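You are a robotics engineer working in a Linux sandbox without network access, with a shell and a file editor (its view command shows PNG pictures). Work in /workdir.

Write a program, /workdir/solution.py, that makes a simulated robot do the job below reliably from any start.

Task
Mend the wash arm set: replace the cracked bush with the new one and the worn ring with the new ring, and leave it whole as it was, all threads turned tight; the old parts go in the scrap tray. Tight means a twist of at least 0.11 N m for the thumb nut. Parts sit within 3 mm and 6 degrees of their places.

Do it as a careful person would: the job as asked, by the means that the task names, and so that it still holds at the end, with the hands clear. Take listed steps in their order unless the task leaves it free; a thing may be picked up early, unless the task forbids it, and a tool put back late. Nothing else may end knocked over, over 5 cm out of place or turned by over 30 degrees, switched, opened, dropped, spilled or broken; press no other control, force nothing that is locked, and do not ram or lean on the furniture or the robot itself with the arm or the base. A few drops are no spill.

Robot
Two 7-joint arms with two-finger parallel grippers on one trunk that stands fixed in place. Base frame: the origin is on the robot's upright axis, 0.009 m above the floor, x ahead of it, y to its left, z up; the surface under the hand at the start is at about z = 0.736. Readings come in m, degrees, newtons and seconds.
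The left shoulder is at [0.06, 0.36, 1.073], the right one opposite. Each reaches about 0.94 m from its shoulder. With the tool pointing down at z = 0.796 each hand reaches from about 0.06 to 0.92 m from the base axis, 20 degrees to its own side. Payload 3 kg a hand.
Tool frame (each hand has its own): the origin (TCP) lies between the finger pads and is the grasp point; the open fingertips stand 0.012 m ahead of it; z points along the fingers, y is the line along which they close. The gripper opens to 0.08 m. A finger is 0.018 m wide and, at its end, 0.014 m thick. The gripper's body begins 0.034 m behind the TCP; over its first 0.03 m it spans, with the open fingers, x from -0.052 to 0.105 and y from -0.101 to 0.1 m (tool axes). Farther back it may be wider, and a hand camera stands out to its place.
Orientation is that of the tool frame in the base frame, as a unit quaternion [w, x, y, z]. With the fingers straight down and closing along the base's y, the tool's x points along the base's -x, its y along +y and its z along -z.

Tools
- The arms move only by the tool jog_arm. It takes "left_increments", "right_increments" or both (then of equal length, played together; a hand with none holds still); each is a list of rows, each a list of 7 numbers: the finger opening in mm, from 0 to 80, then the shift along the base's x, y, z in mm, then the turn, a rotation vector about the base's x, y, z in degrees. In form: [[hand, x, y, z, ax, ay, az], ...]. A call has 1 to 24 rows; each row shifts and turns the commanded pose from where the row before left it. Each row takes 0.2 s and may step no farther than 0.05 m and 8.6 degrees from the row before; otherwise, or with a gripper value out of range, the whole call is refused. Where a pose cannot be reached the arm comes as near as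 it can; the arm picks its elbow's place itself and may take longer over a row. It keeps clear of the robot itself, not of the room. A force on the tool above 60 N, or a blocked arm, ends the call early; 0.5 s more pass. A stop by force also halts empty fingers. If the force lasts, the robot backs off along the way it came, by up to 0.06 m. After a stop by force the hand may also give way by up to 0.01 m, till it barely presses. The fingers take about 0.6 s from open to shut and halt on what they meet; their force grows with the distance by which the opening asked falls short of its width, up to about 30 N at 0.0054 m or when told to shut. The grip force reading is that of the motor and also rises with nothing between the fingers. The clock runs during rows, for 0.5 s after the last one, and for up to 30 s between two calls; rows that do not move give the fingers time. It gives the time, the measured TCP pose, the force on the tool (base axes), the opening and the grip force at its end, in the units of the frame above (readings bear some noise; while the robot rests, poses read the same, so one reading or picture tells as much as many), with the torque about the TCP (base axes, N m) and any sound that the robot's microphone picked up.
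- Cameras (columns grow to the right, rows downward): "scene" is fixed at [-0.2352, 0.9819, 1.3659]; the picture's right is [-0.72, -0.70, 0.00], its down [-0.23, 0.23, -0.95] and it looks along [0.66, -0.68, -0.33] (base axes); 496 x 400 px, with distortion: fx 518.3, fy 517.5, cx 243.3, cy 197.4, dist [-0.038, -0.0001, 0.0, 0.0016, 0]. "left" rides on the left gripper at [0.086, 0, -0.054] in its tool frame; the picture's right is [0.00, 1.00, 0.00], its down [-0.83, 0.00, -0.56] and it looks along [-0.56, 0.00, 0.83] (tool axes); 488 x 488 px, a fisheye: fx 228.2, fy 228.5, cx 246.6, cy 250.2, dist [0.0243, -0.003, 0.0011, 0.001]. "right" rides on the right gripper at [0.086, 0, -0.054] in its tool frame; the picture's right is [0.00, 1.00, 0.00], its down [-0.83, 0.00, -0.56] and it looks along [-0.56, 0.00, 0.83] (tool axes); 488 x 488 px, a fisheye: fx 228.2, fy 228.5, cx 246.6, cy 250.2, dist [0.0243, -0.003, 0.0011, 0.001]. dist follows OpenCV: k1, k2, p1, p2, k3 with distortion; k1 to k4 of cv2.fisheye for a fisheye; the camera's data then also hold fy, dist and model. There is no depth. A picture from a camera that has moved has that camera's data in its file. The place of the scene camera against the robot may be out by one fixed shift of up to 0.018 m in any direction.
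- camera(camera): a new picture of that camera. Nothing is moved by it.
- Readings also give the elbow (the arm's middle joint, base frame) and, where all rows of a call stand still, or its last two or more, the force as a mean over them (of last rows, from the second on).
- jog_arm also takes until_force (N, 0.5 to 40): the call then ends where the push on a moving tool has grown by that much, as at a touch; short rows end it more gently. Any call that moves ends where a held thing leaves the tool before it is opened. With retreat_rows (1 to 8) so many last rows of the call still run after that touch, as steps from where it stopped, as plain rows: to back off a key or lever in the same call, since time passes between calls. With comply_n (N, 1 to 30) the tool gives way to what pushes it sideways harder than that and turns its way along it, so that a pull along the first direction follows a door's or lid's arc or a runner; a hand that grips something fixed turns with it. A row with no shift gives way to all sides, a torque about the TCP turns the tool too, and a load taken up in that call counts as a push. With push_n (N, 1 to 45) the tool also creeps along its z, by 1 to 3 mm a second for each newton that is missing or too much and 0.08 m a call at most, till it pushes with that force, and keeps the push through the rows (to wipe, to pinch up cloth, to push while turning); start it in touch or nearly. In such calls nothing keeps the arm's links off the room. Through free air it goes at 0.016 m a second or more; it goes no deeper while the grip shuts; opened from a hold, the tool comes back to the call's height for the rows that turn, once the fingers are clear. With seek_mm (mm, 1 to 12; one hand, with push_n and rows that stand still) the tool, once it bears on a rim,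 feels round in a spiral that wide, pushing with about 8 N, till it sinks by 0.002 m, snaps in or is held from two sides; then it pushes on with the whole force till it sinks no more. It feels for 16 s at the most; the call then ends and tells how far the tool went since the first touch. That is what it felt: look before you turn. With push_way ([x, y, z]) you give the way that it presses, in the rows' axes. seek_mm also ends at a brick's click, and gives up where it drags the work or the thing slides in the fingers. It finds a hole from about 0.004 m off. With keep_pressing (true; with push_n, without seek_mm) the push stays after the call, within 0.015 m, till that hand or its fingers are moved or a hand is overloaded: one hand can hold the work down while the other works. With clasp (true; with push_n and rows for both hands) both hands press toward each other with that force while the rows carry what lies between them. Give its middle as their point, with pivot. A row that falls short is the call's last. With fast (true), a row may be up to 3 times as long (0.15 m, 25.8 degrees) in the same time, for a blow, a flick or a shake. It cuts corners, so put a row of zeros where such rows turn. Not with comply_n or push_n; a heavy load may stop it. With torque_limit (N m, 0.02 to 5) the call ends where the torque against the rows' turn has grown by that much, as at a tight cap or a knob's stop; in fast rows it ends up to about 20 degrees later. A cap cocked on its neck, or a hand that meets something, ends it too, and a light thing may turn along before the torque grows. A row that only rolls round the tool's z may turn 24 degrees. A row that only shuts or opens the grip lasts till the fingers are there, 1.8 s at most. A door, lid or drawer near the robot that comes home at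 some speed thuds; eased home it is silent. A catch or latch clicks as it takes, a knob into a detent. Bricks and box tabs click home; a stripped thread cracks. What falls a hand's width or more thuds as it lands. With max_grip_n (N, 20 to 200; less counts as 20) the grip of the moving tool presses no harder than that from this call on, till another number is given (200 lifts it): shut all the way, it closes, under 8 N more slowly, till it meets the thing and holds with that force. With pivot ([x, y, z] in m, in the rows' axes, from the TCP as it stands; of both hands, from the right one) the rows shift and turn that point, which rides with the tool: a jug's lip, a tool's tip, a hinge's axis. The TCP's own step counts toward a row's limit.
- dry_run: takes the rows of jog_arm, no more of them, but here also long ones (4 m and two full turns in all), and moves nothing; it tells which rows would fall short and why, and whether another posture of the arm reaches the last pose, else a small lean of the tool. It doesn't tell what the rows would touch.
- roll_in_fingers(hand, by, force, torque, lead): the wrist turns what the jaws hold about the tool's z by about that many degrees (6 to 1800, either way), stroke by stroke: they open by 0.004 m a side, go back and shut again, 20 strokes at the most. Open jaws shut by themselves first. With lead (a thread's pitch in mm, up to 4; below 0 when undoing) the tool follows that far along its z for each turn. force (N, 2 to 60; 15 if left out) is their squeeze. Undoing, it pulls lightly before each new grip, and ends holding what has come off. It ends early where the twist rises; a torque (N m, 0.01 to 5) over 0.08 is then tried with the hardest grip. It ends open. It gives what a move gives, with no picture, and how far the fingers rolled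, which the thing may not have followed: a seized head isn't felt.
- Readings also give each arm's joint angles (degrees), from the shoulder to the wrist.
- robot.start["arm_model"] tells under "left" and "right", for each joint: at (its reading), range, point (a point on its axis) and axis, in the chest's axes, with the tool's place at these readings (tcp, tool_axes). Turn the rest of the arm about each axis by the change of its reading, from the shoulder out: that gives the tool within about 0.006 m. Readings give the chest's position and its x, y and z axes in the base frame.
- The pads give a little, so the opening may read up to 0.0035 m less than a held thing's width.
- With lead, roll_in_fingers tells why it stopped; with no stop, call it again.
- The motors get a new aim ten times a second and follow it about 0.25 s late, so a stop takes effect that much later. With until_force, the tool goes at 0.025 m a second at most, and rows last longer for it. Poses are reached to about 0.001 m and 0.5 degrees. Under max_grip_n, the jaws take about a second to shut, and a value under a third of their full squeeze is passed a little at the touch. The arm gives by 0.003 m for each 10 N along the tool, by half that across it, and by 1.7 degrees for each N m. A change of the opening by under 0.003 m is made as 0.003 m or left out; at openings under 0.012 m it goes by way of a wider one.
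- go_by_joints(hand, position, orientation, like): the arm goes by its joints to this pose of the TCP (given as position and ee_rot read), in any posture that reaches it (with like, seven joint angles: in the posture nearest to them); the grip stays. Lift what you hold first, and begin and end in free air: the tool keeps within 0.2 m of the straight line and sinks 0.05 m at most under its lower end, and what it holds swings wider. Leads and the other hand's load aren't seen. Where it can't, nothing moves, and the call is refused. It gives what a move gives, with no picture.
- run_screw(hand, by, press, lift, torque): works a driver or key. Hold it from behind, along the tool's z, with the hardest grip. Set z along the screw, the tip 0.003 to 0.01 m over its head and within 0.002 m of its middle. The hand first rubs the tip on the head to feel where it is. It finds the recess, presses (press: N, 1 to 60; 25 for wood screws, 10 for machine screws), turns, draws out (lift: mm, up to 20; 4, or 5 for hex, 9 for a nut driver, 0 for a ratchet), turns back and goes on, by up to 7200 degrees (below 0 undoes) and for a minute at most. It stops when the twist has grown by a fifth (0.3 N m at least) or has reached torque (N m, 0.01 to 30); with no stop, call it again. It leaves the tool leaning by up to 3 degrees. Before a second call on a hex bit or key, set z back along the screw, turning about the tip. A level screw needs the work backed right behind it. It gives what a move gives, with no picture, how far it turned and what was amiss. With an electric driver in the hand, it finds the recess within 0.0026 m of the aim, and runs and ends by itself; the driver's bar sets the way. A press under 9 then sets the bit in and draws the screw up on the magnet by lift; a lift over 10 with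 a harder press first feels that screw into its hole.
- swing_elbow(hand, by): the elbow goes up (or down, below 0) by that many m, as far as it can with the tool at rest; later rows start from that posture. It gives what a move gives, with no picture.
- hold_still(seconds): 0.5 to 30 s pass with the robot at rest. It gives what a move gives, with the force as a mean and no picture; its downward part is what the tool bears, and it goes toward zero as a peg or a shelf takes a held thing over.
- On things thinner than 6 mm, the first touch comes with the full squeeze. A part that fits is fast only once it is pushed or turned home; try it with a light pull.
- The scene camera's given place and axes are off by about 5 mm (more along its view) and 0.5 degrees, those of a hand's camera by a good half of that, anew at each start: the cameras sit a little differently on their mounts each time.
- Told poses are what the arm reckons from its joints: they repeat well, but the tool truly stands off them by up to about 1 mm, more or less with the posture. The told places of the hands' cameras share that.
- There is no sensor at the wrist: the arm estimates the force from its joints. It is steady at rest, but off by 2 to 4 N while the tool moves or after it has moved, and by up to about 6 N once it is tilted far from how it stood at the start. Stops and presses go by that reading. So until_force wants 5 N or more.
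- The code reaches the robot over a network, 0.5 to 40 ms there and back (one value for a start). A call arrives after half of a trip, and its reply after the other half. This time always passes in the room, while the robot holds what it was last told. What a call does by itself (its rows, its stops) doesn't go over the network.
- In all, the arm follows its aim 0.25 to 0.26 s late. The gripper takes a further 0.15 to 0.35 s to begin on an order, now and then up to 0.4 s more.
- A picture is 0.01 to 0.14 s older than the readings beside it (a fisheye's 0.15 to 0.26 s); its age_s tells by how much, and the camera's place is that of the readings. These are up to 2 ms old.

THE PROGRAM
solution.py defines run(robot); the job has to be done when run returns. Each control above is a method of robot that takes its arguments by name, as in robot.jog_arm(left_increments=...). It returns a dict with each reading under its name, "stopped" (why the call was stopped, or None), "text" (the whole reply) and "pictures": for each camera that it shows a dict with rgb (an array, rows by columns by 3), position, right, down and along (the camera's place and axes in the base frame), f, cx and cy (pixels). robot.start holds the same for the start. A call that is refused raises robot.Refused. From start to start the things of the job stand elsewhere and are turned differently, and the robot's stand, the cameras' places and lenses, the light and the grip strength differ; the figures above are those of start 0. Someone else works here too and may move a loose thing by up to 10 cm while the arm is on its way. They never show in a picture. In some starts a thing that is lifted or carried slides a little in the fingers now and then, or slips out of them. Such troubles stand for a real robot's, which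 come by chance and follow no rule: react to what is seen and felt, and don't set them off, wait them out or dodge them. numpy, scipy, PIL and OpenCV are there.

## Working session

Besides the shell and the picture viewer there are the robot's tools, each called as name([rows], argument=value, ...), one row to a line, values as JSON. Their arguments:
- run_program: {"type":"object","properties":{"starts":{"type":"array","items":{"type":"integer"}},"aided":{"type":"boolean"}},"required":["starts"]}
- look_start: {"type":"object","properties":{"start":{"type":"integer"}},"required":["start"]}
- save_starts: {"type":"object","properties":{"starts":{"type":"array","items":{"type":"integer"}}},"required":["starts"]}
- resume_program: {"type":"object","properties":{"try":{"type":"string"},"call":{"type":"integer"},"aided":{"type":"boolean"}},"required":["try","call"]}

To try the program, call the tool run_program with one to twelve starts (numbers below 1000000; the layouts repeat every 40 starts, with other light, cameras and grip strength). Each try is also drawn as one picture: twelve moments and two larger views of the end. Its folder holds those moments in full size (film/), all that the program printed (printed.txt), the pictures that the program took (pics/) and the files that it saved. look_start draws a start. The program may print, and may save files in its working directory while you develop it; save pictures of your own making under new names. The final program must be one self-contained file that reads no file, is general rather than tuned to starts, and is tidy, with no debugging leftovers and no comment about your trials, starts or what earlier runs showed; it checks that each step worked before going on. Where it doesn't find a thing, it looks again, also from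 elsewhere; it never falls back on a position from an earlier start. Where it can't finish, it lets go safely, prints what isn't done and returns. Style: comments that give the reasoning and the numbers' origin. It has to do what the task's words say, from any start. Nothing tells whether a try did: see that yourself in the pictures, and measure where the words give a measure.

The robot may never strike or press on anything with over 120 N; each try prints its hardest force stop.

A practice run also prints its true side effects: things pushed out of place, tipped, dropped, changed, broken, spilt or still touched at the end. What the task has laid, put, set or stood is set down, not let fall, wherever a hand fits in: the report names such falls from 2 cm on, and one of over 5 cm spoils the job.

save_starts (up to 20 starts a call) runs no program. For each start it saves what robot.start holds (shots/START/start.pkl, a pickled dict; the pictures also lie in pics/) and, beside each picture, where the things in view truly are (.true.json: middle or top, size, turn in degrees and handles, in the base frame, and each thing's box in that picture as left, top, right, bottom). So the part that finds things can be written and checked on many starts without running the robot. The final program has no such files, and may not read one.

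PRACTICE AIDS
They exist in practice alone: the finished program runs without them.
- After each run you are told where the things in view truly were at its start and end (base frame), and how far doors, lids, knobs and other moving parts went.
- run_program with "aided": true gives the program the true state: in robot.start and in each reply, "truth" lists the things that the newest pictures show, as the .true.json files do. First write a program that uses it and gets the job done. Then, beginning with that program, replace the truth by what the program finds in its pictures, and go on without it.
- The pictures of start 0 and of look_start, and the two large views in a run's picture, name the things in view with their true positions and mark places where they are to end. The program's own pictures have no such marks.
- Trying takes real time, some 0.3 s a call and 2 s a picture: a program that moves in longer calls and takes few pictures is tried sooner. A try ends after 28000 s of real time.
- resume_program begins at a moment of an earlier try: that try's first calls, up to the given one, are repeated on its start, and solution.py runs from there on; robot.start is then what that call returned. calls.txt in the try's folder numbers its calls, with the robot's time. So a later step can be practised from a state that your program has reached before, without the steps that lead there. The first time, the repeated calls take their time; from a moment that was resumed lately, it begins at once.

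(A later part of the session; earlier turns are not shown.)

run_program(starts=[24,13,25,26,29,31,32,33,36,37,38,39], aided=true)

```text
start 24: the program ran to its end; ended at 522 s after 314 calls; force stops 0; side effects: none; picture: runs/019_start24/film.png
truly, at the start (base frame, m): new bush middle [0.788, 0.273, 0.768], turned 113.0 degrees; grey wash arm middle [0.794, 0.106, 0.83], turned -89.0 degrees; new ring middle [0.588, 0.298, 0.767], turned 59.0 degrees; steel rinse arm middle [0.794, 0.106, 0.869], turned -89.0 degrees; thumb nut middle [0.794, 0.106, 0.89], turned -89.0 degrees; cracked bush middle [0.794, 0.106, 0.808], turned -89.0 degrees; worn ring middle [0.794, 0.106, 0.851], turned -89.0 degrees; scrap tray top [0.692, -0.205, 0.764], turned -89.0 degrees; scrap tray middle [0.692, -0.205, 0.775], turned -89.0 degrees
truly, at the end (base frame, m): new bush middle [0.794, 0.106, 0.808], turned 76.0 degrees; grey wash arm middle [0.794, 0.106, 0.83], turned -90.0 degrees; new ring middle [0.795, 0.106, 0.851], turned -32.0 degrees; steel rinse arm middle [0.794, 0.106, 0.869], turned -89.0 degrees; thumb nut middle [0.794, 0.106, 0.89], turned 147.0 degrees; cracked bush middle [0.692, -0.216, 0.772], turned -131.0 degrees; worn ring middle [0.691, -0.169, 0.771], turned 76.0 degrees; scrap tray top [0.692, -0.205, 0.764], turned -89.0 degrees
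[212] Trying again: the grey wash arm slipped out of the fingers.
[374] Trying again: the steel rinse arm slipped out of the fingers.
[518] Done: the set is whole and tight, and the old parts are in the tray.

start 13: the program ran to its end; ended at 443 s after 260 calls; force stops 0; side effects: none; picture: runs/019_start13/film.png
truly, at the start (base frame, m): new bush middle [0.59, 0.222, 0.767], turned -15.0 degrees; grey wash arm middle [0.705, -0.033, 0.829], turned -97.0 degrees; new ring middle [0.564, 0.115, 0.766], turned -49.0 degrees; steel rinse arm middle [0.705, -0.033, 0.868], turned -97.0 degrees; thumb nut middle [0.705, -0.033, 0.889], turned -97.0 degrees; cracked bush middle [0.705, -0.033, 0.807], turned -97.0 degrees; worn ring middle [0.705, -0.033, 0.85], turned -97.0 degrees; scrap tray top [0.563, -0.328, 0.763], turned -97.0 degrees; scrap tray middle [0.563, -0.328, 0.774], turned -97.0 degrees; service stand middle [0.705, -0.033, 0.826], turned -97.0 degrees; green kit board middle [0.676, -0.029, 0.756], turned -97.0 degrees
truly, at the end (base frame, m): new bush middle [0.705, -0.033, 0.807], turned -58.0 degrees; grey wash arm middle [0.706, -0.033, 0.829], turned -97.0 degrees; new ring middle [0.705, -0.033, 0.85], turned -49.0 degrees; steel rinse arm middle [0.705, -0.032, 0.868], turned -97.0 degrees; thumb nut middle [0.705, -0.033, 0.889], turned 154.0 degrees; cracked bush middle [0.561, -0.338, 0.771], turned -132.0 degrees; worn ring middle [0.566, -0.291, 0.77], turned -97.0 degrees; scrap tray top [0.563, -0.328, 0.763], turned -97.0 degrees; scrap tray middle [0.563, -0.328, 0.774], turned -97.0 degrees; red crew t-shirt middle [0.693, -0.598, 0.797], its own corners (two of the hem, then the upper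 outer ends) [[0.599, -0.594, 0.756], [0.705, -0.581, 0.755], [0.597, -0.716, 0.765], [0.632, -0.53, 0.754]], the middle of its top edge [0.798, -0.643, 0.758], 12% lying open
[441] Done: the set is whole and tight, and the old parts are in the tray.

start 25: the program ran to its end; ended at 224 s after 109 calls; force stops 0; side effects: none; picture: runs/019_start25/film.png
truly, at the start (base frame, m): new bush middle [0.546, 0.154, 0.751], turned 140.0 degrees; grey wash arm middle [0.772, -0.037, 0.813], turned -76.0 degrees; new ring middle [0.636, 0.07, 0.75], turned 162.0 degrees; steel rinse arm middle [0.772, -0.037, 0.852], turned -76.0 degrees; thumb nut middle [0.772, -0.037, 0.873], turned -76.0 degrees; cracked bush middle [0.772, -0.037, 0.791], turned -76.0 degrees; worn ring middle [0.772, -0.037, 0.834], turned -76.0 degrees; scrap tray top [0.746, -0.363, 0.747], turned -76.0 degrees; scrap tray middle [0.746, -0.363, 0.758], turned -76.0 degrees
truly, at the end (base frame, m): new bush middle [0.546, 0.154, 0.751], turned 140.0 degrees; grey wash arm middle [0.772, -0.037, 0.813], turned -76.0 degrees; new ring middle [0.636, 0.07, 0.75], turned 162.0 degrees; steel rinse arm middle [0.696, -0.063, 0.761], turned -73.0 degrees; thumb nut middle [0.83, -0.287, 0.752], turned 11.0 degrees; cracked bush middle [0.772, -0.037, 0.791], turned -76.0 degrees; worn ring middle [0.772, -0.037, 0.834], turned -76.0 degrees; scrap tray top [0.746, -0.363, 0.747], turned -76.0 degrees
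[144] Trying again: the steel rinse arm slipped out of the fingers.
[218] Stopped: the steel rinse arm is not to be found. Not done: take the rinse arm off; put the worn ring in the tray; take the wash arm off; put the cracked bush in the tray; fit the new bush; lay the new ring ready; lay the thumb nut ready; put the wash arm back; fit the new ring; put the rinse arm back; screw the thumb nut on tight; check that the rinse arm is still in line; check that the old parts are still in the tray.

start 26: the program ran to its end; ended at 267 s after 158 calls; force stops 0; side effects: sa old bush was dropped, not set down; cracked bush was let fall 12 cm into its place; picture: runs/019_start26/film.png
truly, at the start (base frame, m): new bush middle [0.576, 0.271, 0.763], turned -2.0 degrees; grey wash arm middle [0.712, 0.154, 0.825], turned -79.0 degrees; new ring middle [0.646, 0.319, 0.762], turned 66.0 degrees; steel rinse arm middle [0.712, 0.154, 0.864], turned -79.0 degrees; thumb nut middle [0.712, 0.154, 0.885], turned -79.0 degrees; cracked bush middle [0.712, 0.154, 0.803], turned -79.0 degrees; worn ring middle [0.712, 0.154, 0.846], turned -79.0 degrees; scrap tray top [0.668, -0.171, 0.759], turned -79.0 degrees; scrap tray middle [0.668, -0.171, 0.77], turned -79.0 degrees; service stand middle [0.712, 0.154, 0.822], turned -79.0 degrees; green kit board middle [0.682, 0.148, 0.752], turned -79.0 degrees
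truly, at the end (base frame, m): new bush middle [0.576, 0.271, 0.763], turned -2.0 degrees; grey wash arm middle [0.466, 0.101, 0.763], turned -79.0 degrees; new ring middle [0.646, 0.319, 0.762], turned 66.0 degrees; steel rinse arm middle [0.591, 0.073, 0.766], turned -79.0 degrees; thumb nut middle [0.663, 0.409, 0.764], turned 17.0 degrees; cracked bush middle [0.705, 0.095, 0.79], turned 22.0 degrees; worn ring middle [0.657, -0.133, 0.766], turned -79.0 degrees; scrap tray top [0.668, -0.171, 0.759], turned -79.0 degrees
[202] Trying again: the cracked bush slipped out of the fingers.
[263] Stopped: the cracked bush is not to be found. Not done: put the cracked bush in the tray; fit the new bush; lay the new ring ready; lay the thumb nut ready; put the wash arm back; fit the new ring; put the rinse arm back; screw the thumb nut on tight; check that the rinse arm is still in line; check that the old parts are still in the tray.

start 29: the program ran to its end; ended at 164 s after 92 calls; force stops 0; side effects: sa nut on the floor; picture: runs/019_start29/film.png
truly, at the start (base frame, m): new bush middle [0.756, 0.212, 0.761], turned -170.0 degrees; grey wash arm middle [0.76, 0.022, 0.823], turned -96.0 degrees; new ring middle [0.608, 0.183, 0.76], turned 1.0 degrees; steel rinse arm middle [0.76, 0.022, 0.862], turned -96.0 degrees; thumb nut middle [0.76, 0.022, 0.883], turned -96.0 degrees; cracked bush middle [0.76, 0.022, 0.801], turned -96.0 degrees; worn ring middle [0.76, 0.022, 0.844], turned -96.0 degrees; scrap tray top [0.625, -0.277, 0.757], turned -96.0 degrees; scrap tray middle [0.625, -0.277, 0.768], turned -96.0 degrees; green kit board middle [0.73, 0.025, 0.75], turned -96.0 degrees; service stand middle [0.76, 0.022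, 0.819], turned -96.0 degrees; red crew t-shirt middle [0.761, -0.544, 0.79], its own corners (two of the hem, then the upper outer ends) [[0.667, -0.542, 0.75], [0.773, -0.526, 0.748], [0.669, -0.664, 0.759], [0.699, -0.478, 0.748]], the middle of its top edge [0.868, -0.586, 0.751], 12% lying open
truly, at the end (base frame, m): new bush middle [0.756, 0.212, 0.761], turned -170.0 degrees; grey wash arm middle [0.76, 0.021, 0.823], turned -96.0 degrees; new ring middle [0.608, 0.183, 0.76], turned 1.0 degrees; steel rinse arm middle [0.76, 0.021, 0.862], turned -96.0 degrees; cracked bush middle [0.76, 0.021, 0.801], turned -96.0 degrees; worn ring middle [0.76, 0.021, 0.844], turned -96.0 degrees; scrap tray top [0.625, -0.277, 0.757], turned -96.0 degrees; scrap tray middle [0.625, -0.277, 0.768], turned -96.0 degrees; red crew t-shirt middle [0.761, -0.544, 0.79], its own corners (two of the hem, then the upper outer ends) [[0.667, -0.542, 0.75], [0.773, -0.526, 0.748], [0.669, -0.664, 0.759], [0.699, -0.478, 0.748]], the middle of its top edge [0.868, -0.586, 0.751], 12% lying open
[116] Trying again: the thumb nut slipped out of the fingers.
[161] Stopped: the thumb nut is not to be found. Not done: take the thumb nut off; take the rinse arm off; put the worn ring in the tray; take the wash arm off; put the cracked bush in the tray; fit the new bush; lay the new ring ready; lay the thumb nut ready; put the wash arm back; fit the new ring; put the rinse arm back; screw the thumb nut on tight; check that the rinse arm is still in line; check that the old parts are still in the tray.

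start 31: the program ran to its end; ended at 181 s after 91 calls; force stops 0; side effects: none; picture: runs/019_start31/film.png
truly, at the start (base frame, m): new bush middle [0.588, 0.224, 0.751], turned -105.0 degrees; grey wash arm middle [0.705, 0.135, 0.813], turned -82.0 degrees; new ring middle [0.593, 0.372, 0.75], turned 16.0 degrees; steel rinse arm middle [0.705, 0.135, 0.852], turned -82.0 degrees; thumb nut middle [0.705, 0.135, 0.873], turned -82.0 degrees; cracked bush middle [0.705, 0.135, 0.791], turned -82.0 degrees; worn ring middle [0.705, 0.135, 0.834], turned -82.0 degrees; scrap tray top [0.643, -0.187, 0.747], turned -82.0 degrees; scrap tray middle [0.643, -0.187, 0.758], turned -82.0 degrees
truly, at the end (base frame, m): new bush middle [0.588, 0.224, 0.751], turned -105.0 degrees; grey wash arm middle [0.705, 0.135, 0.813], turned -82.0 degrees; new ring middle [0.593, 0.372, 0.75], turned 16.0 degrees; steel rinse arm middle [0.705, 0.135, 0.852], turned -82.0 degrees; thumb nut middle [0.695, 0.213, 0.868], turned 119.0 degrees; cracked bush middle [0.705, 0.134, 0.791], turned -82.0 degrees; worn ring middle [0.705, 0.135, 0.834], turned -82.0 degrees; scrap tray top [0.643, -0.187, 0.747], turned -82.0 degrees
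[123] Trying again: the thumb nut slipped out of the fingers.
[178] Stopped: the thumb nut is not to be found. Not done: take the thumb nut off; take the rinse arm off; put the worn ring in the tray; take the wash arm off; put the cracked bush in the tray; fit the new bush; lay the new ring ready; lay the thumb nut ready; put the wash arm back; fit the new ring; put the rinse arm back; screw the thumb nut on tight; check that the rinse arm is still in line; check that the old parts are still in the tray.

start 32: the program ran to its end; ended at 297 s after 192 calls; force stops 0; side effects: none; picture: runs/019_start32/film.png
truly, at the start (base frame, m): new bush middle [0.737, 0.203, 0.768], turned 99.0 degrees; grey wash arm middle [0.767, -0.038, 0.83], turned -100.0 degrees; new ring middle [0.622, 0.206, 0.767], turned 32.0 degrees; steel rinse arm middle [0.767, -0.038, 0.869], turned -100.0 degrees; thumb nut middle [0.767, -0.038, 0.89], turned -100.0 degrees; cracked bush middle [0.767, -0.038, 0.808], turned -100.0 degrees; worn ring middle [0.767, -0.038, 0.851], turned -100.0 degrees; scrap tray top [0.609, -0.325, 0.764], turned -100.0 degrees; scrap tray middle [0.609, -0.325, 0.775], turned -100.0 degrees; green kit board middle [0.737, -0.033, 0.757], turned -100.0 degrees; service stand middle [0.767, -0.038, 0.826], turned -100.0 degrees
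truly, at the end (base frame, m): new bush middle [0.737, 0.203, 0.768], turned 99.0 degrees; grey wash arm middle [0.518, -0.002, 0.768], turned -97.0 degrees; new ring middle [0.622, 0.206, 0.767], turned 32.0 degrees; steel rinse arm middle [0.619, -0.032, 0.771], turned -100.0 degrees; thumb nut middle [0.718, -0.294, 0.769], turned -39.0 degrees; cracked bush middle [0.768, -0.038, 0.808], turned -100.0 degrees; worn ring middle [0.615, -0.289, 0.771], turned -100.0 degrees; scrap tray top [0.609, -0.325, 0.764], turned -100.0 degrees; scrap tray middle [0.609, -0.325, 0.775], turned -100.0 degrees; red crew t-shirt middle [0.724, -0.602, 0.797], its own corners (two of the hem, then the upper outer ends) [[0.631, -0.593, 0.757], [0.738, -0.586, 0.755], [0.623, -0.715, 0.766], [0.667, -0.531, 0.755]], the middle of its top edge [0.827, -0.653, 0.758], 12% lying open
[145] Trying again: the steel rinse arm slipped out of the fingers.
[206] Trying again: the grey wash arm slipped out of the fingers.
[219] Trying again: the hand met something on its way down.
[232] Trying again: the hand met something on its way down.
[243] Trying again: the hand met something on its way down.
[256] Trying again: the hand met something on its way down.
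[268] Trying again: the hand met something on its way down.
[281] Trying again: the hand met something on its way down.
[293] Trying again: the hand met something on its way down.
[293] Stopped: the grey wash arm has not arrived after 8 attempts. Not done: take the wash arm off; put the cracked bush in the tray; fit the new bush; lay the new ring ready; lay the thumb nut ready; put the wash arm back; fit the new ring; put the rinse arm back; screw the thumb nut on tight; check that the rinse arm is still in line; check that the old parts are still in the tray.

start 33: the program ran to its end; ended at 171 s after 91 calls; force stops 0; side effects: none; picture: runs/019_start33/film.png
truly, at the start (base frame, m): new bush middle [0.518, 0.27, 0.76], turned 176.0 degrees; grey wash arm middle [0.728, 0.043, 0.822], turned -83.0 degrees; new ring middle [0.607, 0.195, 0.759], turned -174.0 degrees; steel rinse arm middle [0.728, 0.043, 0.861], turned -83.0 degrees; thumb nut middle [0.728, 0.043, 0.883], turned -83.0 degrees; cracked bush middle [0.728, 0.043, 0.8], turned -83.0 degrees; worn ring middle [0.728, 0.043, 0.843], turned -83.0 degrees; scrap tray top [0.663, -0.277, 0.756], turned -83.0 degrees; scrap tray middle [0.663, -0.277, 0.767], turned -83.0 degrees; green kit board middle [0.698, 0.04, 0.749], turned -83.0 degrees; service stand middle [0.728, 0.043, 0.819], turned -83.0 degrees
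truly, at the end (base frame, m): new bush middle [0.518, 0.269, 0.76], turned 176.0 degrees; grey wash arm middle [0.728, 0.043, 0.822], turned -83.0 degrees; new ring middle [0.607, 0.195, 0.759], turned -174.0 degrees; steel rinse arm middle [0.728, 0.043, 0.861], turned -83.0 degrees; thumb nut middle [0.86, 0.14, 0.772], turned 129.0 degrees; cracked bush middle [0.728, 0.043, 0.8], turned -83.0 degrees; worn ring middle [0.728, 0.043, 0.843], turned -83.0 degrees; scrap tray top [0.663, -0.277, 0.756], turned -83.0 degrees
[122] Trying again: the thumb nut slipped out of the fingers.
[168] Stopped: the thumb nut is not to be found. Not done: take the thumb nut off; take the rinse arm off; put the worn ring in the tray; take the wash arm off; put the cracked bush in the tray; fit the new bush; lay the new ring ready; lay the thumb nut ready; put the wash arm back; fit the new ring; put the rinse arm back; screw the thumb nut on tight; check that the rinse arm is still in line; check that the old parts are still in the tray.

start 36: the program ran to its end; ended at 287 s after 175 calls; force stops 0; side effects: none; picture: runs/019_start36/film.png
truly, at the start (base frame, m): new bush middle [0.675, 0.014, 0.768], turned -87.0 degrees; grey wash arm middle [0.76, -0.158, 0.83], turned -104.0 degrees; new ring middle [0.633, 0.12, 0.767], turned 99.0 degrees; steel rinse arm middle [0.76, -0.158, 0.869], turned -104.0 degrees; thumb nut middle [0.76, -0.158, 0.89], turned -104.0 degrees; cracked bush middle [0.76, -0.158, 0.808], turned -104.0 degrees; worn ring middle [0.76, -0.158, 0.851], turned -104.0 degrees; scrap tray top [0.583, -0.433, 0.764], turned -104.0 degrees; scrap tray middle [0.583, -0.433, 0.775], turned -104.0 degrees
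truly, at the end (base frame, m): new bush middle [0.76, -0.157, 0.808], turned -63.0 degrees; grey wash arm middle [0.664, -0.163, 0.796], turned -91.0 degrees; new ring middle [0.633, 0.12, 0.767], turned 99.0 degrees; steel rinse arm middle [0.671, -0.171, 0.771], turned -104.0 degrees; thumb nut middle [0.691, -0.411, 0.769], turned 43.0 degrees; cracked bush middle [0.579, -0.445, 0.772], turned -135.0 degrees; worn ring middle [0.591, -0.399, 0.771], turned -104.0 degrees; scrap tray top [0.583, -0.433, 0.764], turned -104.0 degrees; scrap tray middle [0.583, -0.433, 0.775], turned -104.0 degrees; red crew t-shirt middle [0.679, -0.717, 0.798], its own corners (two of the hem, then the upper outer ends) [[0.586, -0.702, 0.757], [0.693, -0.702, 0.756], [0.57, -0.823, 0.766], [0.627, -0.643, 0.755]], the middle of its top edge [0.778, -0.775, 0.759], 12% lying open
[141] Trying again: the steel rinse arm slipped out of the fingers.
[202] Trying again: the cracked bush slipped out of the fingers.
[267] Trying again: the grey wash arm slipped out of the fingers.
[282] Stopped: neither hand can get at the grey wash arm. Not done: put the wash arm back; fit the new ring; put the rinse arm back; screw the thumb nut on tight; check that the rinse arm is still in line; check that the old parts are still in the tray.

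start 37: the program ran to its end; ended at 372 s after 234 calls; force stops 0; side effects: none; picture: runs/019_start37/film.png
truly, at the start (base frame, m): new bush middle [0.63, 0.277, 0.758], turned -118.0 degrees; grey wash arm middle [0.713, 0.025, 0.82], turned -97.0 degrees; new ring middle [0.466, 0.179, 0.751], turned 2.0 degrees; steel rinse arm middle [0.713, 0.025, 0.859], turned -97.0 degrees; thumb nut middle [0.713, 0.025, 0.88], turned -97.0 degrees; cracked bush middle [0.713, 0.025, 0.798], turned -97.0 degrees; worn ring middle [0.713, 0.025, 0.841], turned -97.0 degrees; scrap tray top [0.573, -0.271, 0.754], turned -97.0 degrees; scrap tray middle [0.573, -0.271, 0.765], turned -97.0 degrees; service stand middle [0.713, 0.025, 0.817], turned -97.0 degrees; green kit board middle [0.683, 0.028, 0.747], turned -97.0 degrees
truly, at the end (base frame, m): new bush middle [0.713, 0.025, 0.798], turned 143.0 degrees; grey wash arm middle [0.713, 0.024, 0.82], turned -97.0 degrees; new ring middle [0.699, 0.112, 0.765], turned 124.0 degrees; steel rinse arm middle [0.663, 0.016, 0.775], turned -97.0 degrees; thumb nut middle [0.741, 0.285, 0.759], turned -6.0 degrees; cracked bush middle [0.571, -0.284, 0.762], turned -1.0 degrees; worn ring middle [0.575, -0.234, 0.761], turned -97.0 degrees; scrap tray top [0.573, -0.271, 0.754], turned -97.0 degrees; red crew t-shirt middle [0.705, -0.541, 0.788], its own corners (two of the hem, then the upper outer ends) [[0.611, -0.538, 0.747], [0.717, -0.524, 0.746], [0.61, -0.659, 0.756], [0.643, -0.473, 0.745]], the middle of its top edge [0.81, -0.585, 0.749], 12% lying open; scrap tray middle [0.573, -0.271, 0.765], turned -97.0 degrees
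[138] Trying again: the steel rinse arm slipped out of the fingers.
[300] Trying again: the new ring slipped out of the fingers.
[368] Stopped: the new ring is not to be found. Not done: fit the new ring; put the rinse arm back; screw the thumb nut on tight; check that the rinse arm is still in line; check that the old parts are still in the tray.

start 38: the program ran to its end; ended at 346 s after 207 calls; force stops 0; side effects: none; picture: runs/019_start38/film.png
truly, at the start (base frame, m): new bush middle [0.48, 0.314, 0.759], turned 162.0 degrees; grey wash arm middle [0.811, 0.187, 0.827], turned -85.0 degrees; new ring middle [0.633, 0.395, 0.764], turned 173.0 degrees; steel rinse arm middle [0.811, 0.187, 0.866], turned -85.0 degrees; thumb nut middle [0.811, 0.187, 0.887], turned -85.0 degrees; cracked bush middle [0.811, 0.187, 0.805], turned -85.0 degrees; worn ring middle [0.811, 0.187, 0.848], turned -85.0 degrees; scrap tray top [0.733, -0.131, 0.761], turned -85.0 degrees; scrap tray middle [0.733, -0.131, 0.772], turned -85.0 degrees
truly, at the end (base frame, m): new bush middle [0.811, 0.186, 0.805], turned 169.0 degrees; grey wash arm middle [0.722, 0.176, 0.771], turned -85.0 degrees; new ring middle [0.633, 0.395, 0.764], turned 173.0 degrees; steel rinse arm middle [0.68, 0.137, 0.768], turned -85.0 degrees; thumb nut middle [0.764, 0.442, 0.766], turned -4.0 degrees; cracked bush middle [0.733, -0.142, 0.769], turned -151.0 degrees; worn ring middle [0.728, -0.094, 0.768], turned 81.0 degrees; scrap tray top [0.733, -0.131, 0.761], turned -85.0 degrees
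[239] Trying again: the cracked bush slipped out of the fingers.
[340] Trying again: the grey wash arm slipped out of the fingers.
[341] Stopped: neither hand can get at the grey wash arm. Not done: put the wash arm back; fit the new ring; put the rinse arm back; screw the thumb nut on tight; check that the rinse arm is still in line; check that the old parts are still in the tray.

start 39: the program ran to its end; ended at 378 s after 249 calls; force stops 0; side effects: none; picture: runs/019_start39/film.png
truly, at the start (base frame, m): new bush middle [0.402, 0.192, 0.757], turned -94.0 degrees; grey wash arm middle [0.688, 0.038, 0.825], turned -85.0 degrees; new ring middle [0.553, 0.223, 0.762], turned -65.0 degrees; steel rinse arm middle [0.688, 0.038, 0.864], turned -85.0 degrees; thumb nut middle [0.688, 0.038, 0.885], turned -85.0 degrees; cracked bush middle [0.688, 0.038, 0.803], turned -85.0 degrees; worn ring middle [0.688, 0.038, 0.846], turned -85.0 degrees; scrap tray top [0.613, -0.28, 0.759], turned -85.0 degrees; scrap tray middle [0.613, -0.28, 0.77], turned -85.0 degrees; service stand middle [0.688, 0.038, 0.821], turned -85.0 degrees
truly, at the end (base frame, m): new bush middle [0.688, 0.038, 0.803], turned -105.0 degrees; grey wash arm middle [0.433, 0.043, 0.763], turned -85.0 degrees; new ring middle [0.573, 0.02, 0.768], turned 127.0 degrees; steel rinse arm middle [0.558, -0.014, 0.766], turned -85.0 degrees; thumb nut middle [0.66, 0.295, 0.764], turned 16.0 degrees; cracked bush middle [0.61, -0.267, 0.767], turned 171.0 degrees; worn ring middle [0.615, -0.316, 0.766], turned -136.0 degrees; scrap tray top [0.613, -0.28, 0.759], turned -85.0 degrees; scrap tray middle [0.613, -0.28, 0.77], turned -85.0 degrees
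[156] Trying again: the worn ring slipped out of the fingers.
[165] Trying again: the worn ring is not where it was.
[251] Trying again: the cracked bush slipped out of the fingers.
[349] Trying again: the new ring slipped out of the fingers.
[374] Stopped: neither hand can get at the new ring. Not done: fit the new ring; put the rinse arm back; screw the thumb nut on tight; check that the rinse arm is still in line; check that the old parts are still in the tray.
```

```bash
cd /workdir; ls; ls dev; wc dev/sol.py; cat dev/mk.sh; cat dev/mkc.sh; ls runs | tail -30
```

```text
dev
pics
runs
shots
solution.py
start0
truth.py
base.py
base2.py
base3.py
chaos.py
cols.py
cov.py
dims.py
dims2.py
dr.py
e1.py
e2.py
e3.py
e4.py
e5.py
e6.py
e7.py
e8.py
ed.py
foot.py
geo.py
k1.py
kin.py
lg.sh
mk.sh
mkc.sh
mont.py
o1.py
o10.py
o11.py
o12.py
o13.py
o14.py
o15.py
o16.py
o2.py
o3.py
o4.py
o5.py
o6.py
o7.py
o8.py
o9.py
rec.py
sd.py
sm.py
smoke.py
sol.py
sol_v1.py
sol_v2.py
sol_v3.py
t1.py
t10.py
t2.py
t3.py
t4.py
t5.py
t5b.py
t5c.py
t6.py
t7.py
t8.py
t9.py
te.py
tr.py
v1.py
w1.py
w2.py
x1.py
x2.py
 1682  9830 81210 dev/sol.py
cat /workdir/dev/sol.py /workdir/dev/foot.py > /workdir/solution.py && python3 -m py_compile /workdir/solution.py && rm -rf /workdir/__pycache__ && echo built
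(cat /workdir/dev/sol.py /workdir/dev/foot.py; echo "SEED=$1; CALM=[$2]"; cat /workdir/dev/chaos.py) > /workdir/solution.py && python3 -m py_compile /workdir/solution.py && rm -rf /workdir/__pycache__ && echo built
017_start20
017_start21
017_start23
017_start24
017_start3
017_start7
018_start11
018_start13
018_start14
018_start15
018_start16
018_start18
018_start20
018_start21
018_start23
018_start24
018_start3
018_start7
019_start13
019_start24
019_start25
019_start26
019_start29
019_start31
019_start32
019_start33
019_start36
019_start37
019_start38
019_start39
```

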